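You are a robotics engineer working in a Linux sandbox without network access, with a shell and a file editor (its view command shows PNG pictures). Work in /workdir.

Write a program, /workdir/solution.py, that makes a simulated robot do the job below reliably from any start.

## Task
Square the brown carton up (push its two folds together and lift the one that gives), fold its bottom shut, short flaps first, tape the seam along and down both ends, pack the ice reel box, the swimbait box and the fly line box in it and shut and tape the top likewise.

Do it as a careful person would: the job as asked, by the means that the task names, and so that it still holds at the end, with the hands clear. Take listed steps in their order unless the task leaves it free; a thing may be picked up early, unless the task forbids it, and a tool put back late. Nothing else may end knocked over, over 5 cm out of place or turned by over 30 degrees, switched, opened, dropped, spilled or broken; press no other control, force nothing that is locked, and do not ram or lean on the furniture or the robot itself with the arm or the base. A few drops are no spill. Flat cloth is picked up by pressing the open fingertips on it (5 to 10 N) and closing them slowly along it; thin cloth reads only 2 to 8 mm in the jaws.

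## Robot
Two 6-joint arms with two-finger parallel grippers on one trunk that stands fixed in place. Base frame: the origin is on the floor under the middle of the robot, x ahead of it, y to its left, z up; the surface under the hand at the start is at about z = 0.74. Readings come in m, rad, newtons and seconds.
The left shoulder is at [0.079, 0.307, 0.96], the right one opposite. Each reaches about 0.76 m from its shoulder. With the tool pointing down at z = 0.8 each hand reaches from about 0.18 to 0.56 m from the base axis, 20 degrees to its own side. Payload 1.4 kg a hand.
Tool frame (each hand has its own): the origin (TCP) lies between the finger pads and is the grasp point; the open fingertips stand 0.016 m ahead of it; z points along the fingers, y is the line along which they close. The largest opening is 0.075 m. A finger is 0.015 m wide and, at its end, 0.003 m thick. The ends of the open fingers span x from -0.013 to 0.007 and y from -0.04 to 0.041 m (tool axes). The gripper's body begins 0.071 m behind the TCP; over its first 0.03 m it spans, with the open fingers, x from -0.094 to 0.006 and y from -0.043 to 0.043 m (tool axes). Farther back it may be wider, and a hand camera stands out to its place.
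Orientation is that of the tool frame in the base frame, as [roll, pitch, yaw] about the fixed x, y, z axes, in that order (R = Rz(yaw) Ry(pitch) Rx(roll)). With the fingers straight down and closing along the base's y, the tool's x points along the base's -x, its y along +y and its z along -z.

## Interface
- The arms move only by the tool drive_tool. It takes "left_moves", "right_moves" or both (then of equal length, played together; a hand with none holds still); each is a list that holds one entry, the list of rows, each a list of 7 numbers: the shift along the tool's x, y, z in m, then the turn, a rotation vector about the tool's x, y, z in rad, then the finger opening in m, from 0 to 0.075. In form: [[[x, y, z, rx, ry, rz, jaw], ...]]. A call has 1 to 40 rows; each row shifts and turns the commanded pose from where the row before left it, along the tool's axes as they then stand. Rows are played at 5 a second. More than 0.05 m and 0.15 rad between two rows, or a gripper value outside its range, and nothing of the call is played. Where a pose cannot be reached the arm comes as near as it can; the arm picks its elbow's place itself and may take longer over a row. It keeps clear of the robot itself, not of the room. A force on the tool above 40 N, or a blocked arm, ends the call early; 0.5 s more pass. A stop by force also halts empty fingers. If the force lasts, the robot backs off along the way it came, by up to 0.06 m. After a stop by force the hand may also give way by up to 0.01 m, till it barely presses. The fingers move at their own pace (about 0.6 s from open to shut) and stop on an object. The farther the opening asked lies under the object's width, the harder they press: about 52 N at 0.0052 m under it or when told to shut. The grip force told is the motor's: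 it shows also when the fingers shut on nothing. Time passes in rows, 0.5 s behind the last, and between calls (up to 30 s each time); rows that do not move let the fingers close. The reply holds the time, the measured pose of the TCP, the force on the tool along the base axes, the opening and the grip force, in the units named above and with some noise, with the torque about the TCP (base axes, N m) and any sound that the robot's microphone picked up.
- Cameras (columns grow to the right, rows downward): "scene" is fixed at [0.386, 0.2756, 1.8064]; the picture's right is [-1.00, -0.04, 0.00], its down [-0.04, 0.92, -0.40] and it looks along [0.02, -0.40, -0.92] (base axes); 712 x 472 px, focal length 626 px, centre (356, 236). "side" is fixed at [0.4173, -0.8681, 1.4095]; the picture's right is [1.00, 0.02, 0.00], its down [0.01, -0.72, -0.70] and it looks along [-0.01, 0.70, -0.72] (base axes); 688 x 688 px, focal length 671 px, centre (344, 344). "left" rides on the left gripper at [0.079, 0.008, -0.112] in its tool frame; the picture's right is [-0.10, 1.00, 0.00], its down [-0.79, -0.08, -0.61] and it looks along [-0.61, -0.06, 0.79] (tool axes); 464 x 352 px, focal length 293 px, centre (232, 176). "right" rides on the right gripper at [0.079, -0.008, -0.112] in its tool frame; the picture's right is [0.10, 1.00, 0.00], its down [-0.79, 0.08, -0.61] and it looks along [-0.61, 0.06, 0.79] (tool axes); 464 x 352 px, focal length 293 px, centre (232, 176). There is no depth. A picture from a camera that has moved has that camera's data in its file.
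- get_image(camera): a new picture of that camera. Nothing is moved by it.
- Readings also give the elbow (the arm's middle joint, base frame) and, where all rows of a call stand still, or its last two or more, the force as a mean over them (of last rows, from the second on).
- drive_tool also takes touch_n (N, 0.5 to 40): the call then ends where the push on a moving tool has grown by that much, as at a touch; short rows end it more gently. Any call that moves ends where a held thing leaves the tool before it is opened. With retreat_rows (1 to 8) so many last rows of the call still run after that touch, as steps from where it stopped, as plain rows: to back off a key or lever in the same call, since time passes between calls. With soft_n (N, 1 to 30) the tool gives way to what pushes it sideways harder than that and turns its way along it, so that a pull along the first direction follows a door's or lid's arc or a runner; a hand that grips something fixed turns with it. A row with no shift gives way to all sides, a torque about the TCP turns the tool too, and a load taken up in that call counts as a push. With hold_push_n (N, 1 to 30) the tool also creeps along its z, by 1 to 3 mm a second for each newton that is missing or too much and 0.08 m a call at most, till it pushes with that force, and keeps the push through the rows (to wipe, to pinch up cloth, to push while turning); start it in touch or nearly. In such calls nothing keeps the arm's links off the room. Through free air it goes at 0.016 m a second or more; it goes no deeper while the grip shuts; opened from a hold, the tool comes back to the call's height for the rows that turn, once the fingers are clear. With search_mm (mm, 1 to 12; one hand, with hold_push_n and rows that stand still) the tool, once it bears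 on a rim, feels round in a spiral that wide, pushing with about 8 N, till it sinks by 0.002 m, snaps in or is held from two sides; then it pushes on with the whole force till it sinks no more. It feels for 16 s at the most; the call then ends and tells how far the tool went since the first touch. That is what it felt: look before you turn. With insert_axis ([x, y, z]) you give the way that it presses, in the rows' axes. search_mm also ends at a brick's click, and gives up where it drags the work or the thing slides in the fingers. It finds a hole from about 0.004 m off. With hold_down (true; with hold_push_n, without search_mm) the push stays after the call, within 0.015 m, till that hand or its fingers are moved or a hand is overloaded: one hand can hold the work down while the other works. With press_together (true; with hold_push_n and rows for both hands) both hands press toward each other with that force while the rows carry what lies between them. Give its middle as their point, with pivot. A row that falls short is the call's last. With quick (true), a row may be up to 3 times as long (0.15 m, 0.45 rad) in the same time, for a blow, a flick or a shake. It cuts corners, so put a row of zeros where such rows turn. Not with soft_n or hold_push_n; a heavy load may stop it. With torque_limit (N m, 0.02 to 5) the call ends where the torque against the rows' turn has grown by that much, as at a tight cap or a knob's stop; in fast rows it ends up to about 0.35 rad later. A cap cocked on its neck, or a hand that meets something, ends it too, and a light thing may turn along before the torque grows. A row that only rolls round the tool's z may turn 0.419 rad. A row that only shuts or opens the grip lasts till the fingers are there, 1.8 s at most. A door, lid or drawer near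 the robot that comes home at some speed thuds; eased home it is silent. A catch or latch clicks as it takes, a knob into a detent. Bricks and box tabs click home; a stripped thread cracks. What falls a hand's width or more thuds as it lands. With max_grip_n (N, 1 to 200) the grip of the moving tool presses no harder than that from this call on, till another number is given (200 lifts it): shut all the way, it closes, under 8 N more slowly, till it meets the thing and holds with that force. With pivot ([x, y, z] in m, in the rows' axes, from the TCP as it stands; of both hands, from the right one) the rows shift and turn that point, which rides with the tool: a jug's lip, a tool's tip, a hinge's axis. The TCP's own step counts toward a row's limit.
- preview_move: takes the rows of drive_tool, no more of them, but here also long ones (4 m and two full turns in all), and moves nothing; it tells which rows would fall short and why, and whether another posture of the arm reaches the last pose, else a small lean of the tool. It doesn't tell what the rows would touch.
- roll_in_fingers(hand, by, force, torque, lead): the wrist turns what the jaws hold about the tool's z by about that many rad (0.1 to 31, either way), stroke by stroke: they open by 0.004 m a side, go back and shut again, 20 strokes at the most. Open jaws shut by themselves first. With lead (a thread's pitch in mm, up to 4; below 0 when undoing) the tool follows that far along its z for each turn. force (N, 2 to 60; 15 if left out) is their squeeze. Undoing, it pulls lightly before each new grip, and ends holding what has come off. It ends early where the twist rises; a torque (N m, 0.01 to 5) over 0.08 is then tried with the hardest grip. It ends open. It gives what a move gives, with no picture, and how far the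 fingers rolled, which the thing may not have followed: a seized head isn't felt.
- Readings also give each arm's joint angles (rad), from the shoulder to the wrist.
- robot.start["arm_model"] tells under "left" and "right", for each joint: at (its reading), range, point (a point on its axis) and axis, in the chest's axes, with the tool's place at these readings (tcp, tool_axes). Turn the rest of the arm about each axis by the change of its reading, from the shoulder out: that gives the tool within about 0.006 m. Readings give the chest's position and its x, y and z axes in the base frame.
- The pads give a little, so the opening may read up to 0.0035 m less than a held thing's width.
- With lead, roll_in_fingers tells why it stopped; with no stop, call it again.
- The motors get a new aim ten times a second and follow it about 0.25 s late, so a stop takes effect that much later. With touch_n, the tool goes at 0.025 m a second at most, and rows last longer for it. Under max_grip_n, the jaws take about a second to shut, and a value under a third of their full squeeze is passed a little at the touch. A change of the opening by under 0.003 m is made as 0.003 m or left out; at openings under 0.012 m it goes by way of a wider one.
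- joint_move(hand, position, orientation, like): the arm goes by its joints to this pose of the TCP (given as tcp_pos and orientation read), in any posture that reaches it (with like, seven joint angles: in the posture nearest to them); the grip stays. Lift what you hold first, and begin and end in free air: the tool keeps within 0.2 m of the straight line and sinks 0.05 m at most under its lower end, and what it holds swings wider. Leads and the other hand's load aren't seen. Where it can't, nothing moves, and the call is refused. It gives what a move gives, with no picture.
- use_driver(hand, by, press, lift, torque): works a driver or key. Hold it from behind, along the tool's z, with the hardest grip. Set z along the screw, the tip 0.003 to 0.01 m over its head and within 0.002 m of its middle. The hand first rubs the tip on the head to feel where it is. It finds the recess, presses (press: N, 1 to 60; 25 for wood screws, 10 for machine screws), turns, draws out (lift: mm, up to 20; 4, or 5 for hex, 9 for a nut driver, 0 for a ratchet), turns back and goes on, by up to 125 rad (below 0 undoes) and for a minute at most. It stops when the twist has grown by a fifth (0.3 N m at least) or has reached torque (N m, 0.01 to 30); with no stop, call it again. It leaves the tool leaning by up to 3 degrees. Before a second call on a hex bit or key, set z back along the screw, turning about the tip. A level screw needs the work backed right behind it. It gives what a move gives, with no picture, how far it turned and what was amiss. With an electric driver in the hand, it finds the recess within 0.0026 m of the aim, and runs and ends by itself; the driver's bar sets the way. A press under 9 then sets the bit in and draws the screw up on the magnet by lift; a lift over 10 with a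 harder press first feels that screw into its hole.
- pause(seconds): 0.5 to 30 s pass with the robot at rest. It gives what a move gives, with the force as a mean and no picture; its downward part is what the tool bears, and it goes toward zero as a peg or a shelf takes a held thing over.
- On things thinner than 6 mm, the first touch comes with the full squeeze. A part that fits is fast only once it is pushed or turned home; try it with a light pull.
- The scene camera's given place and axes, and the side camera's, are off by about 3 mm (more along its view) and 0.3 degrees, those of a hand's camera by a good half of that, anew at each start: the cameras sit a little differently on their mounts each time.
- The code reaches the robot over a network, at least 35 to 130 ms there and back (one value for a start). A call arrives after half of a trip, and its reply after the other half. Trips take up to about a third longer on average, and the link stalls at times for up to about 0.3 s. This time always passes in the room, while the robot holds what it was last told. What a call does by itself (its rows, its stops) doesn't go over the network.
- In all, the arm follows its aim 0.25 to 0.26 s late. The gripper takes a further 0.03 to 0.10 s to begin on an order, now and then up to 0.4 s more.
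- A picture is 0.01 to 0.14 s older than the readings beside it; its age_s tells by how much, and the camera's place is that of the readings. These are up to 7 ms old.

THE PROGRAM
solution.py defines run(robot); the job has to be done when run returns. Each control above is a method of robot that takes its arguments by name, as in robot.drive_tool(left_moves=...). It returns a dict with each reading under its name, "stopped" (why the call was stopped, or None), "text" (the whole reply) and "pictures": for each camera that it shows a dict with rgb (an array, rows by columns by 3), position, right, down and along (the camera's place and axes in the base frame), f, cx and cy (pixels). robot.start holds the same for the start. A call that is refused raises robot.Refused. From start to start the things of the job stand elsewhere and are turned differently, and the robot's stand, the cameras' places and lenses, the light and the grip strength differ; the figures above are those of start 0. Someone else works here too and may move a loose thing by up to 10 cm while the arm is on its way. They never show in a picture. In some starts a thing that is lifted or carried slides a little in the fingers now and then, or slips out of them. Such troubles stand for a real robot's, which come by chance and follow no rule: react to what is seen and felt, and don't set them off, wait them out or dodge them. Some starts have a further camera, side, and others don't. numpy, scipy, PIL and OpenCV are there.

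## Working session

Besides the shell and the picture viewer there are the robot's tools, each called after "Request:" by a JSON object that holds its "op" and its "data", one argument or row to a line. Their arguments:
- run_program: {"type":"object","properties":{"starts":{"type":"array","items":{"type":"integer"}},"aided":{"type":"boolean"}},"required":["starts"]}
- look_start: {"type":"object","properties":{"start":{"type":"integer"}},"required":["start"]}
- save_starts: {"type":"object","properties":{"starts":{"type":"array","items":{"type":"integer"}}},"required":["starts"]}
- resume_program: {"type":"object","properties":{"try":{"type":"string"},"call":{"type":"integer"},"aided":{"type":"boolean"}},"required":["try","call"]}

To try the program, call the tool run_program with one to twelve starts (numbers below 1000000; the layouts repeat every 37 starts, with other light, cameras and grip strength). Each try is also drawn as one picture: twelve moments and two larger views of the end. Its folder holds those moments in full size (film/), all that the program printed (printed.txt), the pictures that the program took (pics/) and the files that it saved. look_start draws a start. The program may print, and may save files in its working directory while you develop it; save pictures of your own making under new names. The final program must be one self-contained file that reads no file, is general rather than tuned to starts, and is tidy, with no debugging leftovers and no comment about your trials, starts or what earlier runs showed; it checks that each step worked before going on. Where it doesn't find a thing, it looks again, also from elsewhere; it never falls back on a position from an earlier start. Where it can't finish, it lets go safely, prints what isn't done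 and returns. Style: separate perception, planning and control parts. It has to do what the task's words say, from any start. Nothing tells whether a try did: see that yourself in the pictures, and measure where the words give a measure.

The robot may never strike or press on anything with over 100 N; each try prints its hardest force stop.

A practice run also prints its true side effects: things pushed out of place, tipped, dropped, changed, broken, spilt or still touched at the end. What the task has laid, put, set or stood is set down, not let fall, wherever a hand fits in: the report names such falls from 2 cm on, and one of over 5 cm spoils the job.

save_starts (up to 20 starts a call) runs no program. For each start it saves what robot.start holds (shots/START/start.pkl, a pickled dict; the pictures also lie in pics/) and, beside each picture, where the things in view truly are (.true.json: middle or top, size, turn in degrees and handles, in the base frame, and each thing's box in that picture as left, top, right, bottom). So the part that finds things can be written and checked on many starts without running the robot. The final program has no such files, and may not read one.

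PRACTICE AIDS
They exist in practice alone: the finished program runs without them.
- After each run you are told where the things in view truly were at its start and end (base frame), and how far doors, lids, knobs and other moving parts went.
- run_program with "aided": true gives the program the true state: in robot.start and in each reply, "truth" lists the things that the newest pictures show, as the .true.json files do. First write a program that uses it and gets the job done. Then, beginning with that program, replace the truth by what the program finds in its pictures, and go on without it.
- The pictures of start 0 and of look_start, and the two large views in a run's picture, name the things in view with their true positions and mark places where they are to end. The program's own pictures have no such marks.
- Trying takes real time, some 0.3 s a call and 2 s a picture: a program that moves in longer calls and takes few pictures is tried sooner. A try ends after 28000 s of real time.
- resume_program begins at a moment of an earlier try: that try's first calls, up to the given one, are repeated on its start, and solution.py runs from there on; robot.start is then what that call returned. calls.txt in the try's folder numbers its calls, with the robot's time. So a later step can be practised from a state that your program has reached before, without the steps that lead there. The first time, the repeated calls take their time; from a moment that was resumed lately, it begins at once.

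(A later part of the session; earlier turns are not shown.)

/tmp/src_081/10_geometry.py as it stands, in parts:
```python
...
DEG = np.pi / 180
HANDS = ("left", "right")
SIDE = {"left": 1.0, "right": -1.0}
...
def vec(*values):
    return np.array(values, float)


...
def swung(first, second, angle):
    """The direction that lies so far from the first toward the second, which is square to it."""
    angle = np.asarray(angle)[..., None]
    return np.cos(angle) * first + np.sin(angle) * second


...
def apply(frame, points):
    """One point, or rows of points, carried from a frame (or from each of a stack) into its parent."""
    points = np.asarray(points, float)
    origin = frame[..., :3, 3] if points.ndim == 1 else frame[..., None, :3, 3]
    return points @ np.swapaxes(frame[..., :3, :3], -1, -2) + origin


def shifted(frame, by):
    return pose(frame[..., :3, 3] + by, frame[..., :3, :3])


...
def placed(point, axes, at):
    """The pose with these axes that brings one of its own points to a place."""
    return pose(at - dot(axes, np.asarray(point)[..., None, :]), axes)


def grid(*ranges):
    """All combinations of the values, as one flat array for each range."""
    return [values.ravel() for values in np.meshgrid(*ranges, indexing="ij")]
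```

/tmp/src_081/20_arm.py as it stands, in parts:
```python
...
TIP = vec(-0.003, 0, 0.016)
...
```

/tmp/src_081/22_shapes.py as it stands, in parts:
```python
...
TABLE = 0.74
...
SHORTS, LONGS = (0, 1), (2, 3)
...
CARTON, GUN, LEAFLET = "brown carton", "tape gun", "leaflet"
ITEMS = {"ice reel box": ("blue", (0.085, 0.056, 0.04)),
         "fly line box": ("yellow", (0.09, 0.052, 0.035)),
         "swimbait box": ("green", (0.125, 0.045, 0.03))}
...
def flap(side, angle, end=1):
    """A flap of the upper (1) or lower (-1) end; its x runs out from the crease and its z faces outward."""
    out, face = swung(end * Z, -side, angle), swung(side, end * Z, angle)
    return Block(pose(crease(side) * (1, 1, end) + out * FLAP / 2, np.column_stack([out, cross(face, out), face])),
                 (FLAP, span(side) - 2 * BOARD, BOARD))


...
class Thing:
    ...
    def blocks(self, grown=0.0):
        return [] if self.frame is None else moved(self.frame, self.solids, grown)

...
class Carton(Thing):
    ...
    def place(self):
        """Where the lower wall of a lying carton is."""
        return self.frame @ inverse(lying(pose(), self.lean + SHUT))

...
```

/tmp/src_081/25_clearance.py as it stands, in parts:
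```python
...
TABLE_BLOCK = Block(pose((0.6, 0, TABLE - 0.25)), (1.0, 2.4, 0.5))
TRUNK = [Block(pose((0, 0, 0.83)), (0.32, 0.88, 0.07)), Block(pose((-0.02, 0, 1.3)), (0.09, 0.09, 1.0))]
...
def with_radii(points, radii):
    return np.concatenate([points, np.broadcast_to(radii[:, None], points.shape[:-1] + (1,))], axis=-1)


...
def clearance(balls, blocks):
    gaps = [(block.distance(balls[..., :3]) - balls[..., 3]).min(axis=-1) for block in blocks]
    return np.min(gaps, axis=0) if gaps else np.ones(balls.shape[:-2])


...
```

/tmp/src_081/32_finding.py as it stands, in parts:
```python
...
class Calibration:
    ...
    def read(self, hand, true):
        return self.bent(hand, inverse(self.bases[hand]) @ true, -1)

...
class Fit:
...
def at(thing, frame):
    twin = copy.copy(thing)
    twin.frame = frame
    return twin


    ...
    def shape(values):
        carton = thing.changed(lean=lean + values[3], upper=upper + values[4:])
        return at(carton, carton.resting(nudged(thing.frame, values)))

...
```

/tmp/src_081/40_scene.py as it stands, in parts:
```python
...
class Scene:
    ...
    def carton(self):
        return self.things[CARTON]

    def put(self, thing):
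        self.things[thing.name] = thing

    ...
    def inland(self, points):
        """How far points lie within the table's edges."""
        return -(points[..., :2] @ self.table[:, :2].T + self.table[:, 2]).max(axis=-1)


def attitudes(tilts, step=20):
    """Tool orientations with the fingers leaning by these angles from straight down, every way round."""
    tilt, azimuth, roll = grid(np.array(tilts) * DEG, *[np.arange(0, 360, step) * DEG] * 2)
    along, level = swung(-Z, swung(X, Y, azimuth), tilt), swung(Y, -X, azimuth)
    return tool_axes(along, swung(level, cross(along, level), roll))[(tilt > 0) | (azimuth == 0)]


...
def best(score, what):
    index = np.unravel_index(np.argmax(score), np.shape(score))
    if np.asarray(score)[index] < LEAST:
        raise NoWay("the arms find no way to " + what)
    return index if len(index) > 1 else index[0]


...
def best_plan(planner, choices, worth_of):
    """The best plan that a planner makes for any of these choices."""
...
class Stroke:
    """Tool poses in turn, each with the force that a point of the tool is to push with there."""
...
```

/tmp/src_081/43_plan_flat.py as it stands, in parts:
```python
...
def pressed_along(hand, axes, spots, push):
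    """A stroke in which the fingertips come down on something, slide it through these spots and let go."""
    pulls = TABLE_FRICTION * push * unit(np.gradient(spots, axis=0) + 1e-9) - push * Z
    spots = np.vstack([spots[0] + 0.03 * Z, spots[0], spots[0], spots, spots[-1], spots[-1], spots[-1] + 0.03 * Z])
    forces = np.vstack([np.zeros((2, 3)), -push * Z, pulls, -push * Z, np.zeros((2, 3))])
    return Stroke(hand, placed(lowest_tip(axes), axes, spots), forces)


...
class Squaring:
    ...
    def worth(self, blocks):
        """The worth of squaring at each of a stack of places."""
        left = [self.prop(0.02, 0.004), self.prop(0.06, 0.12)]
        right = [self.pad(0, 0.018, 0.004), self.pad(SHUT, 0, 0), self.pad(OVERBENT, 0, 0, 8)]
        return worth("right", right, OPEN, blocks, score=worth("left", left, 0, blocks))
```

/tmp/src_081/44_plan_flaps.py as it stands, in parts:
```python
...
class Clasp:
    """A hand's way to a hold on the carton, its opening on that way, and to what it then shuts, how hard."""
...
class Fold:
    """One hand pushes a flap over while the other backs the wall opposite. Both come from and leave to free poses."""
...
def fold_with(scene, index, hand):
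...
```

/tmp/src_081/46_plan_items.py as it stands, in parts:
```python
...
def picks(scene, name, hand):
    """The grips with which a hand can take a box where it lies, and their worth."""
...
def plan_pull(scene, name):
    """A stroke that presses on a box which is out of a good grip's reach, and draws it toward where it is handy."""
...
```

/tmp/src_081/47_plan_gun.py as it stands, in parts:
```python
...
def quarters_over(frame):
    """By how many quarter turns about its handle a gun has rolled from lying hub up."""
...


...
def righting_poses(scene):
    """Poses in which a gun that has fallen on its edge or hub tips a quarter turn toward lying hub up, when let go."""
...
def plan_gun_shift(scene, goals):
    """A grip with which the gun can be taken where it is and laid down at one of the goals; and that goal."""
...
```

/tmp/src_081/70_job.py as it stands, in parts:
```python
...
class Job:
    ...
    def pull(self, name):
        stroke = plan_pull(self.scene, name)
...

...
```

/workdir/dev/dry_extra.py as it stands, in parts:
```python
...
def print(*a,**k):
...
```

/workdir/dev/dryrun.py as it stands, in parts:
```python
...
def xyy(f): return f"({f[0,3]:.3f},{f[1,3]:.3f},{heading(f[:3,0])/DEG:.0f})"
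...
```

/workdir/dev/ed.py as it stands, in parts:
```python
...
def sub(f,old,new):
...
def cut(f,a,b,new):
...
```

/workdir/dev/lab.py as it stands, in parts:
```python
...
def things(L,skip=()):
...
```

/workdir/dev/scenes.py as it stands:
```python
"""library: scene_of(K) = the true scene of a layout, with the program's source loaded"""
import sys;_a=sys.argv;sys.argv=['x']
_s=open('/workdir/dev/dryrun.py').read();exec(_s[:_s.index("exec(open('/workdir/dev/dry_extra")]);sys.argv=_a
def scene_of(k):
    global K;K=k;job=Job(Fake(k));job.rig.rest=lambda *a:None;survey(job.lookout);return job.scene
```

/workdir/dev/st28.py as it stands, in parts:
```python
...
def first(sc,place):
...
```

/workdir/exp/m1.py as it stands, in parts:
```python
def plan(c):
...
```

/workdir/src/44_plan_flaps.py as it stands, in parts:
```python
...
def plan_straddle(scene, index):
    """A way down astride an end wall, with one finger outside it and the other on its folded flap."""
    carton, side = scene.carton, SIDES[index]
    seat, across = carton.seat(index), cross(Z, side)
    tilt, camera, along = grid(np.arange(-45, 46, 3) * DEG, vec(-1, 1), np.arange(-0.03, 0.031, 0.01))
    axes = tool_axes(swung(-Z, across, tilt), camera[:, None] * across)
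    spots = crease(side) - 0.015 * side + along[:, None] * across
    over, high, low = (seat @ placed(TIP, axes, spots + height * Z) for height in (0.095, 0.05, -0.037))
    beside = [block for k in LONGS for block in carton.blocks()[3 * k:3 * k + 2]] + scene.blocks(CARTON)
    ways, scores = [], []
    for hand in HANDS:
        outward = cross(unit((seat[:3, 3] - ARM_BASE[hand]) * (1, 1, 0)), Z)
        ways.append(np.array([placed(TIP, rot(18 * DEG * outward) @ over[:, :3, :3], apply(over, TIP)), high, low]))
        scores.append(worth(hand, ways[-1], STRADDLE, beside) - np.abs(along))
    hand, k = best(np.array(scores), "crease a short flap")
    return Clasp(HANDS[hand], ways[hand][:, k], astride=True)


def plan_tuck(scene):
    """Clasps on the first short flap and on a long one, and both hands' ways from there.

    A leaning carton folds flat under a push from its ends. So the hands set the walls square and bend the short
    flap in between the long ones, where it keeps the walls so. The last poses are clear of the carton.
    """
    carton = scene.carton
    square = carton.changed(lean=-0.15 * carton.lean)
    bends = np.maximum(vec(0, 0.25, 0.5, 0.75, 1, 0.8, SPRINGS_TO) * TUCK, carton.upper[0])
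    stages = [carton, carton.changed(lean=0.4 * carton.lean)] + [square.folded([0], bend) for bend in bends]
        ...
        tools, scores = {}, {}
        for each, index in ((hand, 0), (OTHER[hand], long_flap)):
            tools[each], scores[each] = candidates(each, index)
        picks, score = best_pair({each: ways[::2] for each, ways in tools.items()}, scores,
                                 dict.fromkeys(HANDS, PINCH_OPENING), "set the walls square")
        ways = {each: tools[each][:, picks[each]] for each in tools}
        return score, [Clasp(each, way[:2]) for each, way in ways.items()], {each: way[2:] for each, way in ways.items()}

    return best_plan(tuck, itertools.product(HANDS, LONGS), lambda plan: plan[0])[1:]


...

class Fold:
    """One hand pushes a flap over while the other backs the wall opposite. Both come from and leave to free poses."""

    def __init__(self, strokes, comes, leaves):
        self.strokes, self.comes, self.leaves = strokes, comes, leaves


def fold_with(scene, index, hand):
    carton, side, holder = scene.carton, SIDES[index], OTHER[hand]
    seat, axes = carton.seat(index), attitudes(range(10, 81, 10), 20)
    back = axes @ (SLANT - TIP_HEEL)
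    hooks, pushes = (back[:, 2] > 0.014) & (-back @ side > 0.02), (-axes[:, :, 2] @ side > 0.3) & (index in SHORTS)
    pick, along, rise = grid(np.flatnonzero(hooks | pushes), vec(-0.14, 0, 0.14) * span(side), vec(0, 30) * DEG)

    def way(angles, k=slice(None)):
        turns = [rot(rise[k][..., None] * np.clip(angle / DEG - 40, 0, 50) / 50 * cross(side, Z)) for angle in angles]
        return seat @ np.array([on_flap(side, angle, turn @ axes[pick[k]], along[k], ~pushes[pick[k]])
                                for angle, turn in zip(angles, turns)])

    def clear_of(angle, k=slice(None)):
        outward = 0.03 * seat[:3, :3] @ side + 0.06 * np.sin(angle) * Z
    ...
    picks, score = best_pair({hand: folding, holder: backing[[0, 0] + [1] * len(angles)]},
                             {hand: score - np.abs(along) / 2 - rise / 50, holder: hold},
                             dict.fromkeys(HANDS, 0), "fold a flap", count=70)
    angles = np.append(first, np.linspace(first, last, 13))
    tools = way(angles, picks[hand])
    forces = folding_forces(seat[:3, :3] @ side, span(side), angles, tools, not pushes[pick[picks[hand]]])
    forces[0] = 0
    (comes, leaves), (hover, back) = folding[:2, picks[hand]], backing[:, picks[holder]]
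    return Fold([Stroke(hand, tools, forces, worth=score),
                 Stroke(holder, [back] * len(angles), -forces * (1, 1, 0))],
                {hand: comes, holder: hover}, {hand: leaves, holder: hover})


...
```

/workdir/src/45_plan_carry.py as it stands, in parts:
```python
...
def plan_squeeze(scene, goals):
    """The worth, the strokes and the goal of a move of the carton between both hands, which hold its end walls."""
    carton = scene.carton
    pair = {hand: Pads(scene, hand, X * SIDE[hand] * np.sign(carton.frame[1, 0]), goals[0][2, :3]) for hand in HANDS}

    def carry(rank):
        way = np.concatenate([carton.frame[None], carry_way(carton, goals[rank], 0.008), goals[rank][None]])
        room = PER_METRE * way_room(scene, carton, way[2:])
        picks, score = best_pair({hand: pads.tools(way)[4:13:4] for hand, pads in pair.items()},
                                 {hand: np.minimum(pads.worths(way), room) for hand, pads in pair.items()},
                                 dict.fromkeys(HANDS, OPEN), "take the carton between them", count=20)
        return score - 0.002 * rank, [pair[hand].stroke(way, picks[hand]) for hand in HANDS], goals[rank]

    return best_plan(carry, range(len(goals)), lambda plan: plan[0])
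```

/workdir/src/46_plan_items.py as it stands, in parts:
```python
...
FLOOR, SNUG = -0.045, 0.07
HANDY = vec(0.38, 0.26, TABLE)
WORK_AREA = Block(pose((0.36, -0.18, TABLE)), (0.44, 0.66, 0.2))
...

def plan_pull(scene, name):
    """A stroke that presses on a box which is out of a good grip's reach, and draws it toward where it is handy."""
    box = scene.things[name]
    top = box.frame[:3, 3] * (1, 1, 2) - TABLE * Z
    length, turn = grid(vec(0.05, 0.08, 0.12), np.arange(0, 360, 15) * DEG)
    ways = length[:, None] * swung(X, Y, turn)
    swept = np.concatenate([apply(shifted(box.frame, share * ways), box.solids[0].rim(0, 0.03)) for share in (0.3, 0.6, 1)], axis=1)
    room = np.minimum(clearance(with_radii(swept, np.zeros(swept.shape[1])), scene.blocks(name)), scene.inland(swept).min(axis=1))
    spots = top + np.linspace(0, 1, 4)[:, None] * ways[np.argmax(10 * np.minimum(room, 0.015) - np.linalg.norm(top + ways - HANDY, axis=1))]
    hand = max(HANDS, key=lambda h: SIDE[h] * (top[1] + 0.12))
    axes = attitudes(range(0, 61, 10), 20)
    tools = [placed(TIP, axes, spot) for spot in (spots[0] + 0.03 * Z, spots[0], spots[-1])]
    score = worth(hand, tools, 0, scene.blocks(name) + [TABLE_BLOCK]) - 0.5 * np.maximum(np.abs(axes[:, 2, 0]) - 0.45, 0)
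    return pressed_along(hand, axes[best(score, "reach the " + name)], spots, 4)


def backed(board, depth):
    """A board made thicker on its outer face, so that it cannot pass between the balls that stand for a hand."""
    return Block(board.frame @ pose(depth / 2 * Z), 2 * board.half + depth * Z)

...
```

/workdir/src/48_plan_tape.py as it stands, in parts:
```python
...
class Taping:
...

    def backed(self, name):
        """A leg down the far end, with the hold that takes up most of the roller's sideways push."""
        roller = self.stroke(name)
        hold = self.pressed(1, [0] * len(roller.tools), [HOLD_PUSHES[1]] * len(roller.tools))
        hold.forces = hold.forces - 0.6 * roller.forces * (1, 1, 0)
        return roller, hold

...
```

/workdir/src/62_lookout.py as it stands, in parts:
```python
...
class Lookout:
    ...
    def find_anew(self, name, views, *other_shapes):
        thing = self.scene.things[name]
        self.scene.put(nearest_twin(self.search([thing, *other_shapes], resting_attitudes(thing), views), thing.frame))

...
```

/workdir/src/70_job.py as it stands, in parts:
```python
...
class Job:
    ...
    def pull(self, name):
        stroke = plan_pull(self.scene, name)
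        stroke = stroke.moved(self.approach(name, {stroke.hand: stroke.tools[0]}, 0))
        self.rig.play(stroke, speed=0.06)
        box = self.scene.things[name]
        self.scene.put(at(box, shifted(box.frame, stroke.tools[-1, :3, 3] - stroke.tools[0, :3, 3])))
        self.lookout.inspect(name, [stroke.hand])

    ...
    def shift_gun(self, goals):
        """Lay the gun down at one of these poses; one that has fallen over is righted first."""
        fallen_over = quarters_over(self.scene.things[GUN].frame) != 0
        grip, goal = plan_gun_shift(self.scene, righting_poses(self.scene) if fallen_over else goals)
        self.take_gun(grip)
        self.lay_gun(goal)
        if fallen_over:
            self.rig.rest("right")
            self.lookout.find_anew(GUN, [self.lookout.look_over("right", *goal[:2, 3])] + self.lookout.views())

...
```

```bash
cd /workdir && cat dev/fits.py; grep -n "def with_flap_read" -A42 src/32_finding.py; grep -n "def tape_contrasts" -A40 src/32_finding.py; python3 dev/fits.py runs/081_start9 782
```

```text
"""library: records(run_dir) -> list of (call, kind, truth, views, thing, args, result); views are rebuilt lazily with views_of"""
import sys,json,glob,pickle,os;sys.path[:0]=['/workdir','/workdir/dev']
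exec(open('/workdir/dev/vis.py').read())
class Stub:
    def __init__(s,f):s.f=f
    def camera(s,c,g):return s.f
def sums(run):
    f=run+'/sums.pkl'
    if not os.path.exists(f): pickle.dump({int(cv2.imread(p).astype(np.int64).sum()):p for p in glob.glob(os.path.abspath(run)+'/pics/*.png')},open(f,'wb'))
    return pickle.load(open(f,'rb'))
def records(run):
    class U(pickle.Unpickler):
        def persistent_load(s,p): return (run,*p[1:]) if isinstance(p,tuple) else globals().get(p)
    out=[];h=open(run+'/fits.pkl','rb')
    while h.peek(1): out.append(U(h).load())
    return out
def views_of(recipes):
    V=[]
    for run,camera,frame,total,pic,arms in recipes:
        f=sums(run)[total];v=View(camera,{**pic,'rgb':cv2.imread(f)[...,::-1]},Stub(frame),[np.float64(a) for a in arms]);v.file=f;V.append(v)
    return V
def crop(view,im,centre,half,scale,w=300):
    c=(view.project(np.array(centre))+.5)*scale;h=half*view.focal/max(view.depth(np.array(centre)),.05)*scale;k=w/(2*h)
    i=cv2.warpAffine(im,np.array([[k,0,-k*(c[0]-h)],[0,k,-k*(c[1]-h)]]),(w,w),flags=cv2.INTER_AREA);cv2.putText(i,os.path.basename(view.file)[:-4],(3,14),0,.45,(0,255,255));return i
def show(views,thing,hiding,half=None,cols=4,w=300,within=.003,out='/workdir/v/a.jpg'):
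    (colour,parts),=thing.parts.items();blocks=moved(thing.frame,parts);ims=[];half=half or 1.2*np.linalg.norm(thing.corners(),axis=1).max()
    for v in views:
        o=Outline(v,blocks,hiding).search(colour,within)
        if len(o.pixels):
            k=max(2,int(w/(2*half*o.scale)));i=crop(v,draw(v,[o],scale=k),thing.frame[:3,3],half,k,w);h,n=agreement([o],o.misses(blocks));cv2.putText(i,f'{h}/{n}',(3,30),0,.45,(0,255,255));ims.append(i)
    sheet(ims[:16],cols,w,out)
if __name__=='__main__':
    run,call=sys.argv[1],int(sys.argv[2]);name=sys.argv[3] if len(sys.argv)>3 else ''
    r=[r for r in records(run) if r[0]==call and name in r[4].name][-1];hiding=r[5][0] if r[1]=='refined' else r[5][1]
    show(views_of(r[3]),r[6],hiding,w=int(sys.argv[4]) if len(sys.argv)>4 else 300)
168:def with_flap_read(views, carton, index, hiding, trust=2.0):
169-    """The carton with an upper flap at the angle at which it explains most edges that nothing else explains.
170-
171-    Trust is the evidence that it takes to move the flap far from its supposed angle.
172-    """
173-    angles = np.arange(-10, 121 if index in SHORTS else 91, 2) * DEG
174-    flaps = moved(carton.seat(index), [flap(SIDES[index], angle) for angle in angles])
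175-    others = carton.without_flap(index)
176-    own, rest = board_edges(flaps), board_edges([board for board in others if board.half[0] < FLAP / 1.9])
177-    score = -trust * np.minimum(np.abs(angles - carton.upper[index]), 1)
178-    for view in views:
179-        weight = 1 if view.camera in HANDS else 0.5
180-        score += weight * edge_evidence(view, *own, hiding + others).sum(axis=1)
181-        taken = np.maximum(edge_evidence(view, *rest, hiding + others), 0)
182-        score -= [weight * np.sum(taken * board.hides(view.frame[:3, 3], rest[0] - 0.004 * rest[1])) for board in flaps]
183-    return carton.folded([index], angles[np.argmax(ndimage.gaussian_filter1d(score, 1))])
184-
185-
186-def tape_contrasts(views, carton):
187-    """For spots along the seam and down both ends, how much the middle differs from the card on both sides of it."""
188-    tracks = [(np.linspace(-0.09, 0.09, 10)[:, None] * X + LID * Z, Z)]
189-    tracks += [(end * OUTSIDE[0] / 2 + vec(0.04, 0.03, 0.02)[:, None] * Z, end) for end in (X, -X)]
190-    across, contrasts = vec(-0.05, -0.044, -0.009, -0.005, 0.005, 0.009, 0.044, 0.05)[:, None] * Y, []
191-    for spots, face in tracks:
192-        points, seen = apply(carton.frame, spots[:, None] + across), []
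193-        for view in views:
194-            looks = np.dstack([sample(view.chroma, view.project(points)), 0.5 * np.log(sample(view.light, view.project(points)))])
195-            clear = view.clear_to(points, ()) & (unit(view.frame[:3, 3] - points) @ carton.frame[:3, :3] @ face > 0.25)
196-            sides = [np.where(clear[:, side].all(axis=1) & clear[:, 2:6].all(axis=1),
197-                              np.linalg.norm(np.median(looks[:, 2:6], axis=1) - looks[:, side].mean(axis=1), axis=1), np.nan)
198-                     for side in (slice(0, 2), slice(6, 8))]
199-            seen.append(np.fmin(*sides))
200-        contrasts.append(np.fmax.reduce(seen))
201-    return np.concatenate(contrasts)
202-
203-
204-def likeliest(views, thing, frames, inset, pitch, count=1):
205-    """Those of many poses at which the thing's edges lie best within its colour."""
206-    (colour, blocks), = thing.parts.items()
207-    points = np.vstack([block.rim(inset, pitch) for block in blocks])
208-    points = points[np.unique(np.rint(points / (0.7 * pitch)), axis=0, return_index=True)[1]]
209-    votes = [(view, view.free * np.minimum(2.5 * cv2.blur(view.like(colour), (3, 3)) - 1, 1)) for view in views]
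210-    scores = np.concatenate([sum(view.lookup(vote, view.project(apply(part, points))).sum(axis=-1) for view, vote in votes)
186:def tape_contrasts(views, carton):
187-    """For spots along the seam and down both ends, how much the middle differs from the card on both sides of it."""
188-    tracks = [(np.linspace(-0.09, 0.09, 10)[:, None] * X + LID * Z, Z)]
189-    tracks += [(end * OUTSIDE[0] / 2 + vec(0.04, 0.03, 0.02)[:, None] * Z, end) for end in (X, -X)]
190-    across, contrasts = vec(-0.05, -0.044, -0.009, -0.005, 0.005, 0.009, 0.044, 0.05)[:, None] * Y, []
191-    for spots, face in tracks:
192-        points, seen = apply(carton.frame, spots[:, None] + across), []
193-        for view in views:
194-            looks = np.dstack([sample(view.chroma, view.project(points)), 0.5 * np.log(sample(view.light, view.project(points)))])
195-            clear = view.clear_to(points, ()) & (unit(view.frame[:3, 3] - points) @ carton.frame[:3, :3] @ face > 0.25)
196-            sides = [np.where(clear[:, side].all(axis=1) & clear[:, 2:6].all(axis=1),
197-                              np.linalg.norm(np.median(looks[:, 2:6], axis=1) - looks[:, side].mean(axis=1), axis=1), np.nan)
198-                     for side in (slice(0, 2), slice(6, 8))]
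199-            seen.append(np.fmin(*sides))
200-        contrasts.append(np.fmax.reduce(seen))
201-    return np.concatenate(contrasts)
202-
203-
204-def likeliest(views, thing, frames, inset, pitch, count=1):
205-    """Those of many poses at which the thing's edges lie best within its colour."""
206-    (colour, blocks), = thing.parts.items()
207-    points = np.vstack([block.rim(inset, pitch) for block in blocks])
208-    points = points[np.unique(np.rint(points / (0.7 * pitch)), axis=0, return_index=True)[1]]
209-    votes = [(view, view.free * np.minimum(2.5 * cv2.blur(view.like(colour), (3, 3)) - 1, 1)) for view in views]
210-    scores = np.concatenate([sum(view.lookup(vote, view.project(apply(part, points))).sum(axis=-1) for view, vote in votes)
211-                             for part in np.array_split(frames, len(frames) // 2000 + 1)])
212-    chosen = []
213-    for _ in range(count):
214-        chosen.append(frames[scores.argmax()])
215-        distance, angle = gap(frames, chosen[-1])
216-        scores[(distance < 0.04) & (angle < 25 * DEG)] = -np.inf
217-    return chosen
218-
219-
220-def scattered(frame, spots, turns):
221-    """A pose moved to each spot on the table and turned by each angle."""
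222-    spot, turn = grid(np.arange(len(spots)), turns)
223-    return upright(np.column_stack([spots[spot], np.full(len(spot), frame[2, 3])]), turn) @ pose(axes=frame[:3, :3])
224-
225-
226-def spots_in(xs, ys, pitch):
```

View /workdir/v/a.jpg

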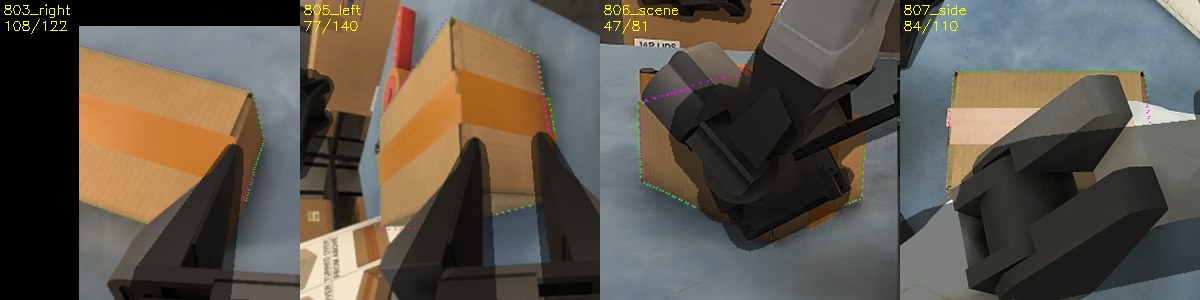

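```bash
cd /workdir && sed -n 1,167p src/32_finding.py
```

```text
# ----------------------------------------------------------------------------------------------
# Perception: calibration, and finding the things
# ----------------------------------------------------------------------------------------------

JOINT_DOUBT = vec(0.5, 1.0, 1.0, 2.0, 2.0, 3.0) * DEG
BASE_DOUBT, BASE_LEAN = vec(0.003, 0.003, 0.002, 0.3 * DEG, 0.45 * DEG, 0.1 * DEG), -0.7 * DEG * Y
MOUNT_DOUBT = vec(*[0.0018] * 3, *[0.2 * DEG] * 3)
FIXED_DOUBT = vec(0.003, 0.003, 0.006, *[0.3 * DEG] * 3)
PLACE_DOUBT = vec(0.03, 0.03, 0.3)
GRIP_DOUBT = vec(0.008, 0.001, 0.008, 0.5 * DEG, 8 * DEG, 0.5 * DEG)
NARROWING = (0.024, 0.012, 0.006, 0.003, 0.003)


def read_pose(reading, hand):
    return pose(reading[hand + "_tcp_pos"], Rotation.from_euler("xyz", reading[hand + "_orientation"]).as_matrix())


def nudged(frame, values):
    """A pose slid along the table and turned about its own place."""
    return shifted(turned(frame, values[2] * Z, frame[:3, 3]), (values[0], values[1], 0))


class Calibration:
    """What lies between the told poses of hands and cameras and the true ones.

    Each joint reads a little off. The readings are made good for the fingertips in front of the shoulder,
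    which acts as a shift of the arm's base.
    """

    def __init__(self, start):
        self.cameras = list(start["pictures"])
        self.mounts = {hand: inverse(read_pose(start, hand)) @ camera_frame(start["pictures"][hand]) for hand in HANDS}
        self.doubt = np.concatenate([JOINT_DOUBT, BASE_DOUBT] * 2
                                    + [MOUNT_DOUBT if camera in HANDS else FIXED_DOUBT for camera in self.cameras])
        self.take(np.zeros(len(self.doubt)))

    def take(self, values):
        self.values, self.offsets, self.bases = values, {}, {}
        for hand, (offsets, base) in zip(HANDS, values[:24].reshape(2, 2, 6)):
            home = pose(ARM_BASE[hand] + (0.31, 0, -0.1), rot(np.pi * Y))
            shift = base[:3] + (bent(hand, home, 0) - bent(hand, home, offsets))[:3, 3]
            self.offsets[hand], self.bases[hand] = offsets, shifted(turned(pose(), BASE_LEAN + base[3:], home[:3, 3]), shift)
            ARM_ERRORS[hand] = self.bases[hand], offsets + sag(hand, home)

    def bent(self, hand, tool, sense):
        return bent(hand, tool, sense * (self.offsets[hand] + sag(hand, tool))) @ inverse(bent(hand, tool, 0)) @ tool

    def true(self, hand, read):
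        return self.bases[hand] @ self.bent(hand, read, 1)

    def read(self, hand, true):
        return self.bent(hand, inverse(self.bases[hand]) @ true, -1)

    def camera(self, camera, given):
        if camera in HANDS:
            given = self.true(camera, given @ inverse(self.mounts[camera])) @ self.mounts[camera]
        error = self.values[24:].reshape(-1, 6)[self.cameras.index(camera)]
        return given @ pose(error[:3], rot(error[3:]))

    def fit(self, views, carton, hiding):
        """Fit all errors, and the carton's place, to its outline in many views."""
        start, count = carton.frame, len(self.values)
        spread = np.concatenate([self.doubt, PLACE_DOUBT / 3, np.full(2 * len(views), 0.001)])
        values = np.zeros(len(spread))

        def misses(trial):
            self.take(trial[:count])
            carton.frame = nudged(start, trial[count:count + 3])
            for view in views:
                view.frame = self.camera(view.camera, view.given)
            blocks = carton.blocks()
            return np.concatenate([line.misses(blocks) for line in lines])

        for within in (0.036, 0.03) + NARROWING:
            lines = [Outline(view, carton.blocks(), hiding).search("card", within) for view in views]
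            drifts = block_diag(*[line.normals for line in lines])
            values = adjust(misses, 0.15 * np.concatenate([line.weights for line in lines]), values, spread, within / 3, drifts)
            left_over = misses(values)
        return Fit(carton, *agreement(lines, left_over))


class Fit:
    """A thing as fitted to some views: how many points of its outline they show, and what share lie on edges."""

    def __init__(self, thing, hits, shown):
        self.thing, self.hits, self.shown, self.share = thing, hits, shown, hits / max(shown, 1)
        self.merit = hits * self.share


def best_fit(fits):
    return max(fits, key=lambda fit: fit.merit)


def at(thing, frame):
    twin = copy.copy(thing)
    twin.frame = frame
    return twin


def variants(thing, holder=None):
    """The thing as a function of the values that pictures can correct, and how far each may be off."""
    if holder is not None:
        seat = inverse(holder) @ thing.frame
        return lambda values: at(thing, holder @ pose(values[:3], rot(values[3:6])) @ seat), GRIP_DOUBT
    if not isinstance(thing, Carton) or thing.is_flat():
        return lambda values: at(thing, nudged(thing.frame, values)), PLACE_DOUBT

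    unbent, braced = np.abs(thing.upper) < 12 * DEG, max(*thing.upper[:2], *thing.lower[:2]) > 80 * DEG
    lean, upper = thing.lean * (not braced), thing.upper * ~unbent

    def shape(values):
        carton = thing.changed(lean=lean + values[3], upper=upper + values[4:])
        return at(carton, carton.resting(nudged(thing.frame, values)))

    loose = np.select([unbent, np.abs(upper - SHUT) < 12 * DEG], [2, 1], 8) if thing.stands() else np.ones(4)
    return shape, np.concatenate([PLACE_DOUBT, np.append(2 if braced else 5 if thing.stands() else 20, loose) * DEG])


def refined(views, thing, hiding, narrowing=NARROWING, holder=None):
    """Fit a thing to the views from nearby: on the table, or in the fingers of a tool at the holder's pose.

    No camera is known exactly, so each view may drift a little across its line of sight.
    """
    shape, own_spread = variants(thing, holder)
    count, spread = len(own_spread), np.append(own_spread, np.repeat([view.doubt for view in views], 2))
    values = np.zeros(len(spread))
    (colour, _), = thing.parts.items()

    def seen(trial):
        variant = shape(trial[:count])
        return moved(variant.frame, variant.parts[colour])

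    def misses(trial):
        blocks = seen(trial)
        return np.concatenate([line.misses(blocks) for line in lines])

    for within in narrowing:
        blocks, screens = seen(values), moved(shape(values[:count]).frame, thing.screens)
        lines = [Outline(view, blocks, hiding + screens).search(colour, within, drift)
                 for view, drift in zip(views, values[count:].reshape(-1, 2))]
        drifts = block_diag(*[line.normals for line in lines])
        values = adjust(misses, 0.15 * np.concatenate([line.weights for line in lines]), values, spread, within / 3, drifts)
    return Fit(shape(values[:count]), *agreement(lines, misses(values) + drifts @ values[count:]))


def board_edges(boards):
    """Points along the side edges and the far edge of boards, the direction that leaves the board there, and its normal."""
    across, along = np.linspace(-0.92, 0.92, 12), np.linspace(-0.3, 0.9, 5)
    points = np.vstack([X + across[:, None] * Y] + [along[:, None] * X + side * Y for side in (-1, 1)])
    outward = np.repeat([X, -Y, Y], [len(across), len(along), len(along)], axis=0)
    return (np.array([apply(board.frame, points * board.half) for board in boards]),
            np.array([outward @ board.frame[:3, :3].T for board in boards]),
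            np.array([[board.frame[:3, 2]] for board in boards]))


def edge_evidence(view, points, outward, normals, hiding):
    """How plainly card ends at each of these points: from a little below zero to one; zero out of sight or edge-on."""
    contrast = 0
    for offset in (0.003, 0.006):
        inside, outside = (view.project(points + sense * offset * outward) for sense in (-1, 1))
        shade = np.log(sample(view.light, inside) / sample(view.light, outside))
        card = sample(view.like("card"), inside)
        contrast += card * np.minimum(2.5 * np.abs(shade) + 1 - sample(view.like("card"), outside), 1) - 0.3 * (1 - card)
    seen = view.clear_to(points - 0.004 * outward, hiding) * view.clear_to(points + 0.006 * outward, ())
    return (contrast / 2 - 0.15) * seen * np.minimum(4 * np.abs(dot(unit(points - view.frame[:3, 3]), normals)), 1)
```

```bash
cd /workdir && cat src/42_plan_looks.py && grep -n "def pressed_along" -A8 src/43_plan_flat.py && grep "^2[89]\|^34\|^12" /tmp/dry_all.txt | cut -c1-400; cat > /tmp/f2.py <<'EOF'
exec(open('/workdir/dev/scenes.py').read())
for k in range(37):
    sc=scene_of(k); o=f'{k:2} carton {xyy(sc.carton.place())} leaf {sc.things[LEAFLET].frame[0,3]:.2f}'
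    for n in ITEMS:
        w=[max(picks(sc,n,h)[1],default=0) for h in HANDS]
        o+=f' {n[0]}{xyy(sc.things[n].frame)} {100*w[0]:.0f}/{100*w[1]:.0f}'
    if min(max(max(picks(sc,n,h)[1],default=0) for h in HANDS) for n in ITEMS)<0.2: print(o)
EOF
python3 /tmp/f2.py
```

```text
# ----------------------------------------------------------------------------------------------
# Planning: where to look from, and where to wait
# ----------------------------------------------------------------------------------------------

@functools.cache
def postures(hand):
    """Many roomy postures of an arm over the table, as joint angles and tool poses."""
    random = np.random.default_rng(0)
    joints = random.uniform(JOINT_LOW + 0.2, JOINT_HIGH - 0.2, (200000, 6))
    joints[:, 0] = SIDE[hand] * random.uniform(-1.3, 0.7, len(joints))
    tools = arm_forward(hand, joints)[0]
    x, _, z = tools[:, :3, 3].T
    keep = (x > 0.2) & (z > 0.8) & (z < 1.15) & (tools[:, 2, 2] < 0.2)
    keep &= np.abs(arm_posture(hand, tools)[0] - joints).max(axis=-1) < 0.01
    joints, tools = joints[keep], tools[keep]
    keep = own_room(arm_balls(hand, tools, OPEN)) > 0.04
    return joints[keep], tools[keep]


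def stride(first, second):
    """How far apart two postures are, by the joint that takes longest."""
    return np.abs((first - second) * (1, 1, 1, 0.6, 0.5, 0.4)).max(axis=-1)


def plan_look(scene, hand, mount, now, other_arm, points, unlike=(), facing=None, distance=0.33):
    """A tool pose from which the hand's camera sees the points: near to the present one and unlike earlier ones.

    Where the points lie on a face, facing is its normal.
    """
    joints, tools = postures(hand)
    cameras = tools @ mount
    across, down, depth = np.moveaxis(apply(inverse(cameras), points), -1, 0)
    seen = (depth > 0.14) & (np.abs(across) < 0.7 * depth) & (down > -0.54 * depth) & (down < 0.2 * depth)
    score = seen.mean(axis=1) - 2 * np.abs(depth.mean(axis=1) - distance)
    score -= 0.15 * stride(joints, arm_posture(hand, now)[0])
    if len(unlike):
        earlier = arm_posture(hand, np.array(unlike))[0]
        score += 0.5 * np.minimum(np.linalg.norm(joints[:, None] - earlier, axis=-1).min(axis=1), 1.6)
    if facing is not None:
        score += 1.5 * np.minimum(unit(cameras[:, :3, 3] - points.mean(axis=0)) @ facing, 0.75)
    order = np.argsort(-score)[:1500]
    balls = arm_balls(hand, tools[order], OPEN)
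    order = order[(clearance(balls, scene.blocks() + [TABLE_BLOCK]) > 0.04) & (apart(balls, other_arm) > 0.25)][:80]
    if not len(order):
        raise NoWay("the arms find no way to take a look")
    hidden = [np.any([block.hides(eye, points) for block in TRUNK + scene.blocks()
                      if block.distance(points).max() > 0.005], axis=0).mean() for eye in cameras[order, :3, 3]]
    return tools[order[np.argmax(score[order] - hidden)]]


def plan_rest(hand, eyes):
    """A pose to wait in, drawn back to the side, that hides little of the work from these fixed cameras."""
    yaw, out, height = grid(SIDE[hand] * np.arange(0.2, 1.3, 0.2), vec(0.2, 0.25), vec(0.96, 1.04, 1.12))
    outward = swung(X, Y, yaw)
    tools = pose(ARM_BASE[hand] * (1, 1, 0) + out[:, None] * outward + height[:, None] * Z,
                 tool_axes(swung(-Z, outward, 3 * (height - 0.9)), -outward))
    balls = arm_balls(hand, tools, OPEN)[:, PALM.start:]
    score = np.minimum(reach_margin(hand, tools), 0.3) + 5 * np.minimum(own_room(arm_balls(hand, tools, OPEN)), 0.04)
    points = np.column_stack(grid(np.linspace(0.25, 0.55, 5), np.linspace(-0.35, 0.15, 7), (0.76, 0.9)))
    for eye in eyes:
        rays, toward = unit(points - eye), balls[..., :3] - eye
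        misses = np.sqrt(dot(toward, toward)[..., None] - np.maximum(toward @ rays.T, 0) ** 2) - balls[..., 3:]
        score -= (misses.min(axis=1) < 0).mean(axis=1) + (np.linalg.norm(toward, axis=-1).min(axis=1) < 0.2)
    return tools[np.argmax(score - 0.05 * np.abs(np.abs(yaw) - 0.6))]


def plan_withdrawal(scene, hand, tool, opening, other_arm, load=None):
    """A short straight way out from wherever a hand has stopped."""
    back = -tool[:3, 2]
    home = unit((ARM_BASE[hand] + 0.2 * X - tool[:3, 3]) * (1, 1, 0))
    ways = unit(np.array([back, back + Z, Z + 0.01 * back, Z + home, back + home + Z, back + home, Z - home]))
    ends = shifted(tool, np.vstack([length * ways for length in (0.09, 0.06, 0.03)]))
    blocks = [block for thing in scene.things.values() for block in thing.blocks()] + TRUNK + [TABLE_BLOCK]
    rooms = [np.minimum(clearance(balls, blocks), spacing(balls, other_arm) - 0.03)
             for balls in (arm_balls(hand, shifted(tool, share * (ends[:, :3, 3] - tool[:3, 3])), opening, load)
                           for share in (0.25, 0.5, 1))]
    score = np.minimum(rooms, 0.05).sum(axis=0) + np.minimum(reach_margin(hand, ends) - LEAST, 0)
    return ends[np.argmax(score)]


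25:def pressed_along(hand, axes, spots, push):
26-    """A stroke in which the fingertips come down on something, slide it through these spots and let go."""
27-    pulls = TABLE_FRICTION * push * unit(np.gradient(spots, axis=0) + 1e-9) - push * Z
28-    spots = np.vstack([spots[0] + 0.03 * Z, spots[0], spots[0], spots, spots[-1], spots[-1], spots[-1] + 0.03 * Z])
29-    forces = np.vstack([np.zeros((2, 3)), -push * Z, pulls, -push * Z, np.zeros((2, 3))])
30-    return Stroke(hand, placed(lowest_tip(axes), axes, spots), forces)
31-
32-
33-def plan_slide(scene, goal):
12 FAIL packing the fly line box: too many attempts have failed Ts Ti S sq pr f35 f29 f22 f11 tape G G S r23 r24 pl Pl13 Pl20 Tf pull [no reach the fly line box] Tf pull [no reach the fly line box] pl Tf pull pl [there is no place from which to pack the fly line box] pl Tf pl Tf pull | 578s 226 calls, cpu 64s
28 S sq pr f35 f29 f22 f6 tape G G S r24 r23 pl Pl13 Pl19 Pl14 Pl22 Ts pull Pl21 Pl21 pl f39 f29 f22 f12 tape G G | 765s 259 calls, cpu 61s
29 Ts Ti S sq pr f35 f29 f22 f11 tape G G S r23 r24 pl Pl13 Pl20 Tf pull Tf Pl10 Pl17 Pl19 Pl19 pl f39 f31 f22 f12 tape G G | 790s 283 calls, cpu 55s
34 Ts Ti S sq pr f35 f29 f22 f11 tape G G S r23 r24 pl Pl13 Pl20 Tf pull Tf pull Pl10 Pl19 Pl19 Pl19 pl f39 f31 f22 f12 tape G G | 775s 277 calls, cpu 57s
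 3 carton (0.522,-0.019,-105) leaf 0.77 i(0.389,0.238,14) 40/35 f(0.743,0.189,152) 10/0 s(0.551,0.292,-155) 40/0
28 carton (0.307,-0.014,-86) leaf 0.66 i(0.363,0.247,-10) 40/0 f(0.471,0.290,97) 39/0 s(0.582,0.224,-98) 0/0
34 carton (0.462,-0.180,-80) leaf 0.67 i(0.438,0.042,-73) 40/40 f(0.695,0.133,84) 0/0 s(0.539,0.193,119) 40/0
```

```bash
cd /workdir && cat dev/ed.py && cat > /tmp/e1.py <<'EOF'
exec(open('/workdir/dev/ed.py').read())
# pull for the gun too
cut('46','def plan_pull','def backed','''def plan_pull(scene, name):
    """A stroke that presses on a thing which is out of a good grip's reach, and draws it toward where it is handy."""
    thing, (handy, push) = scene.things[name], (GUN_HANDY, 10) if name == GUN else (BOX_HANDY, 4)
    top = thing.blocks()[-1].frame[:3, 3] * (1, 1, 2) - TABLE * Z
    length, turn = grid(vec(0.05, 0.08, 0.12), np.arange(0, 360, 15) * DEG)
    ways, rim = length[:, None] * swung(X, Y, turn), np.vstack([block.rim(0, 0.03) for block in thing.solids])
    swept = np.concatenate([apply(shifted(thing.frame, share * ways), rim) for share in (0.3, 0.6, 1)], axis=1)
    room = np.minimum(clearance(with_radii(swept, np.zeros(swept.shape[1])), scene.blocks(name) + TRUNK),
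                      scene.inland(swept).min(axis=1))
    way = ways[np.argmax(10 * np.minimum(room, 0.015) - np.linalg.norm(top + ways - handy, axis=1))]
    spots = top + np.linspace(0, 1, 4)[:, None] * way
    hand = max(HANDS, key=lambda hand: SIDE[hand] * (top[1] + 0.12))
    axes = attitudes(range(0, 61, 10), 20)
    tools = [placed(TIP, axes, spot) for spot in (spots[0] + 0.03 * Z, spots[0], spots[-1])]
    score = worth(hand, tools, 0, scene.blocks(name) + [TABLE_BLOCK]) - 0.5 * np.maximum(np.abs(axes[:, 2, 0]) - 0.45, 0)
    return pressed_along(hand, axes[best(score, "reach the " + name)], spots, push)


''')
sub('46','HANDY = vec(0.38, 0.26, TABLE)','BOX_HANDY, GUN_HANDY = vec(0.38, 0.26, TABLE), vec(0.4, -0.48, TABLE)')
sub('70','''        box = self.scene.things[name]
        self.scene.put(at(box, shifted(box.frame, stroke''','''        thing = self.scene.things[name]
        self.scene.put(at(thing, shifted(thing.frame, stroke''')
sub('70','''        """Lay the gun down at one of these poses; one that has fallen over is righted first."""
        fallen_over = quarters_over(self.scene.things[GUN].frame) != 0
        grip, goal = plan_gun_shift(self.scene, righting_poses(self.scene) if fallen_over else goals)
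''','''        """Lay the gun down at one of these poses; one that has fallen is first drawn into reach and righted."""
        fallen_over = quarters_over(self.scene.things[GUN].frame) != 0
        try:
            grip, goal = plan_gun_shift(self.scene, righting_poses(self.scene) if fallen_over else goals)
        except NoWay:
            return self.pull(GUN)
''')
# planners give their worth first
sub('44','''    """A way down astride an end wall, with one finger outside it and the other on its folded flap."""''','''    """The worth and the way down astride an end wall, with one finger outside it and the other on its folded flap."""''')
sub('44','''    return Clasp(HANDS[hand], ways[hand][:, k], astride=True)''','''    return scores[hand][k], Clasp(HANDS[hand], ways[hand][:, k], astride=True)''')
sub('44','''    """Clasps on the first short flap and on a long one, and both hands' ways from there.''','''    """The worth, clasps on the first short flap and on a long one, and both hands' ways from there.''')
sub('44','''    return best_plan(tuck, itertools.product(HANDS, LONGS), lambda plan: plan[0])[1:]''','''    return best_plan(tuck, itertools.product(HANDS, LONGS))''')
cut('44','class Fold:','def fold_with','')
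sub('44','''def fold_with(scene, index, hand):
''','''def fold_with(scene, index, hand):
    """One hand pushes a flap over while the other backs the wall opposite.

    Gives the worth, both strokes, and the free poses that the hands come from and leave to.
    """
''')
cut('44','    return Fold([Stroke',None,'''    strokes = Stroke(hand, tools, forces), Stroke(holder, [back] * len(angles), -forces * (1, 1, 0))
    return score, strokes, {hand: comes, holder: hover}, {hand: leaves, holder: hover}


def plan_fold(scene, index):
    return best_plan(functools.partial(fold_with, scene, index), HANDS)


''')
sub('45','return best_plan(carry, range(len(goals)), lambda plan: plan[0])','return best_plan(carry, range(len(goals)))')
EOF
python3 /tmp/e1.py; grep -n "best_plan\|\.worth\|worth=" src/*.py; sed -n 1,118p src/43_plan_flat.py
```

```text
import os;os.chdir('/workdir')
import glob
def F(f): return glob.glob('src/'+f+'*')[0] if f[0].isdigit() else f
def sub(f,old,new):
    f=F(f);s=open(f).read();assert s.count(old)==1,(f,old,s.count(old));open(f,'w').write(s.replace(old,new))
def cut(f,a,b,new):
    f=F(f);s=open(f).read();assert s.count(a)==1,(f,a,s.count(a));i=s.index(a);j=s.index(b,i+1) if b else len(s);open(f,'w').write(s[:i]+new+s[j:])
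src/40_scene.py:99:def best_plan(planner, choices, worth_of):
src/40_scene.py:141:    def __init__(self, hand, tools, forces=(0, 0, 0), points=TIP, worth=0.0):
src/40_scene.py:142:        self.hand, self.tools, self.worth = hand, np.asarray(tools), worth
src/40_scene.py:146:        return Stroke(self.hand, shift @ self.tools, self.forces @ shift[:3, :3].T, self.points, self.worth)
src/44_plan_flaps.py:115:    return best_plan(tuck, itertools.product(HANDS, LONGS))
src/44_plan_flaps.py:180:    return best_plan(functools.partial(fold_with, scene, index), HANDS)
src/45_plan_carry.py:106:                                 {hand: np.minimum(pads.worths(way), room) for hand, pads in pair.items()},
src/45_plan_carry.py:110:    return best_plan(carry, range(len(goals)))
src/48_plan_tape.py:91:        self.worth, self.grip, start, end = plans[best(vec(*[plan[0] for plan in plans]), "tape the seam")]
src/49_plan_places.py:73:    return np.min([Squaring(places, FLAT).worth(scene.blocks(CARTON)), 20 * room, 10 * support + 0.1], axis=0)
# ----------------------------------------------------------------------------------------------
# Planning: sliding the flat carton and squaring it up. A place is the middle of the wall that it lies on
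# ----------------------------------------------------------------------------------------------

FOLD, SHORT_WALL = INSIDE[0] / 2, INSIDE[1]
FLAT_MIDDLE, FLAT_SIZE = pose((SHORT_WALL / 2, 0, 0.006)), (0.372, 0.255, 0.012)
PAD_EDGE = vec(-0.003, -OPEN / 2, 0.016)
TABLE_FRICTION = 0.38
NOTCH, OVERBENT = 0.008, 136.5 * DEG


def flat_room(scene, places):
    """How far a flat carton at these places is from other things, and its walls from the table's edge."""
    rim = Block(FLAT_MIDDLE, FLAT_SIZE).rim(0, 0.03)
    points = apply(places, rim[rim[:, 2] > 0.006])
    room = clearance(with_radii(points, np.zeros(points.shape[-2])), scene.blocks(CARTON))
    walls = apply(places, np.column_stack(grid((-FOLD, FOLD + SHORT_WALL), (-0.02, 0.02), [0])))
    return room, scene.inland(walls).min(axis=-1)


def lowest_tip(axes):
    return TIP - np.clip(5 * axes[..., 2, :], -1, 1) * (0.008, 0.002, 0)


def pressed_along(hand, axes, spots, push):
    """A stroke in which the fingertips come down on something, slide it through these spots and let go."""
    pulls = TABLE_FRICTION * push * unit(np.gradient(spots, axis=0) + 1e-9) - push * Z
    spots = np.vstack([spots[0] + 0.03 * Z, spots[0], spots[0], spots, spots[-1], spots[-1], spots[-1] + 0.03 * Z])
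    forces = np.vstack([np.zeros((2, 3)), -push * Z, pulls, -push * Z, np.zeros((2, 3))])
    return Stroke(hand, placed(lowest_tip(axes), axes, spots), forces)


def plan_slide(scene, goal):
    """Strokes in which both hands press on top of the carton and slide it toward a pose; and how far it gets."""
    carton, axes, plans = scene.carton, attitudes(range(0, 46, 15), 30), []
    axes, hull, flat = axes[np.abs(axes[:, 2, 0]) < 0.45], carton.hull(), carton.is_flat()
    height = 0.009 if flat else hull.corners()[:, 2].max() - TABLE
    for share, order in itertools.product((1, 0.6, 0.35), (HANDS, HANDS[::-1])):
        way = between(carton.frame, goal, np.linspace(0, share, 9))
        pick, inset = grid(np.arange(len(axes)), vec(0, 0.2))
        trailing = -0.15 * height * unit(way[-1, :3, 3] - way[0, :3, 3] + 1e-9) @ way[0, :3, :3] * (0, 1, 1)
        spots, tools, scores = {}, {}, {}
        for hand, end in zip(order, (-1, 1)):
            spots[hand] = apply(way, end * (0.8 - inset[:, None]) * hull.half[0] * X + trailing)
            spots[hand][..., 2] = TABLE + height
            tools[hand] = placed(TIP, axes[pick], spots[hand][::4])
            scores[hand] = worth(hand, np.concatenate([tools[hand], shifted(tools[hand][::2], 0.03 * Z)]), 0,
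                                 scene.blocks(CARTON)) - inset / 5
            palms = arm_balls(hand, shifted(tools[hand][0], -height * Z), 0)[:, PALM.start:]
            scores[hand] = np.minimum(scores[hand], PER_METRE * clearance(palms, [TABLE_BLOCK]) - 0.08)
        try:
            chosen, score = best_pair(tools, scores, dict.fromkeys(HANDS, 0), "slide the carton")
        except Mishap:
            continue
        strokes = [pressed_along(hand, axes[pick[chosen[hand]]], spots[hand][:, chosen[hand]], 9 if flat else 5)
                   for hand in HANDS]
        plans.append((min(score, 0.2) + 0.15 * share, strokes, way[-1]))
        if score > 0.15:
            break
    if not plans:
        raise NoWay("the arms find no way to slide the carton")
    return max(plans, key=lambda plan: plan[0])[1:]


class Squaring:
    """The left hand props one fold; a pad of the open right hand pushes the other fold and swings it up and over."""

    def __init__(self, place, opened):
        self.place, self.opened = place, opened
        self.levels = dict.fromkeys(HANDS, 0.0)

    def prop(self, back, height):
        axes = tool_axes(swung(-Z, X, 35 * DEG), -Y)
        return self.place @ placed(TIP, axes, vec(-FOLD - back, 0, self.levels["left"] + height))

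    def pad(self, angle, out, up, tilt=20):
        """The pad's edge at an offset from the fold, as that stands with the walls opened by this angle."""
        spot = FOLD * X + SHORT_WALL * swung(X, Z, angle) + vec(out, 0, self.levels["right"] + up)
        return self.place @ placed(PAD_EDGE, tool_axes(swung(-Z, -X, tilt * DEG), -Y), spot)

    def beside(self, height):
        """Both hands a little outside the folds of the flat carton."""
        return {"left": self.prop(0.02, height), "right": self.pad(0, 0.018, height)}

    def lift(self):
        """Both hands' strokes, from beside the folds till the walls stand upright."""
        angles = vec(0, 0, 0, 6, 10, 15, 22, 30, 40, 50, 60, 70, 80, 90) * DEG
        angles = np.maximum(angles, self.opened)
        squeeze = np.interp(angles / DEG, (6, 10, 15, 22, 30, 50), (26, 14, 6, 4, 2, 0))
        squeeze *= np.append((0, 0.15), np.ones(len(angles) - 2))
        pads = np.array([self.pad(angle, -0.006, NOTCH - SHORT_WALL * np.sin(FLAT)) for angle in angles])
        props = [self.prop(0.02, 0.001), self.prop(0.004, 0.001)] + [self.prop(0.004, 0)] * (len(pads) + 1)
        pads = np.concatenate([[self.pad(angles[0], 0.018, NOTCH - SHORT_WALL * np.sin(FLAT))] * 3, pads])
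        squeeze = np.append(np.zeros(3), squeeze)[:, None]
        down = 8 * (np.arange(len(pads)) > 1)[:, None] * Z
        toward = unit(apply(self.place, -FOLD * X) - apply(pads, PAD_EDGE))
        return [Stroke("left", props, 0.85 * squeeze * self.place[:3, 0] - down),
                Stroke("right", pads, squeeze * toward, PAD_EDGE)]

    def steady(self):
        """The right hand takes the upper corner between its fingers."""
        return self.pad(88 * DEG, -0.002, BOARD - 0.024)

    def overbend(self):
        """The creases spring back, so the corner is taken far beyond upright."""
        return [self.pad(angle, -0.002, BOARD - 0.012, 8) for angle in np.linspace(93 * DEG, OVERBENT, 8)]

    def release(self):
        back = [self.pad(angle * DEG, -0.002, BOARD - 0.009, 8) for angle in (135, 120, 105, 95, 85, 75)]
        return back + [self.pad(75 * DEG, 0.01, 0.04, 8)]

    def worth(self, blocks):
        """The worth of squaring at each of a stack of places."""
        left = [self.prop(0.02, 0.004), self.prop(0.06, 0.12)]
        right = [self.pad(0, 0.018, 0.004), self.pad(SHUT, 0, 0), self.pad(OVERBENT, 0, 0, 8)]
        return worth("right", right, OPEN, blocks, score=worth("left", left, 0, blocks))
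```

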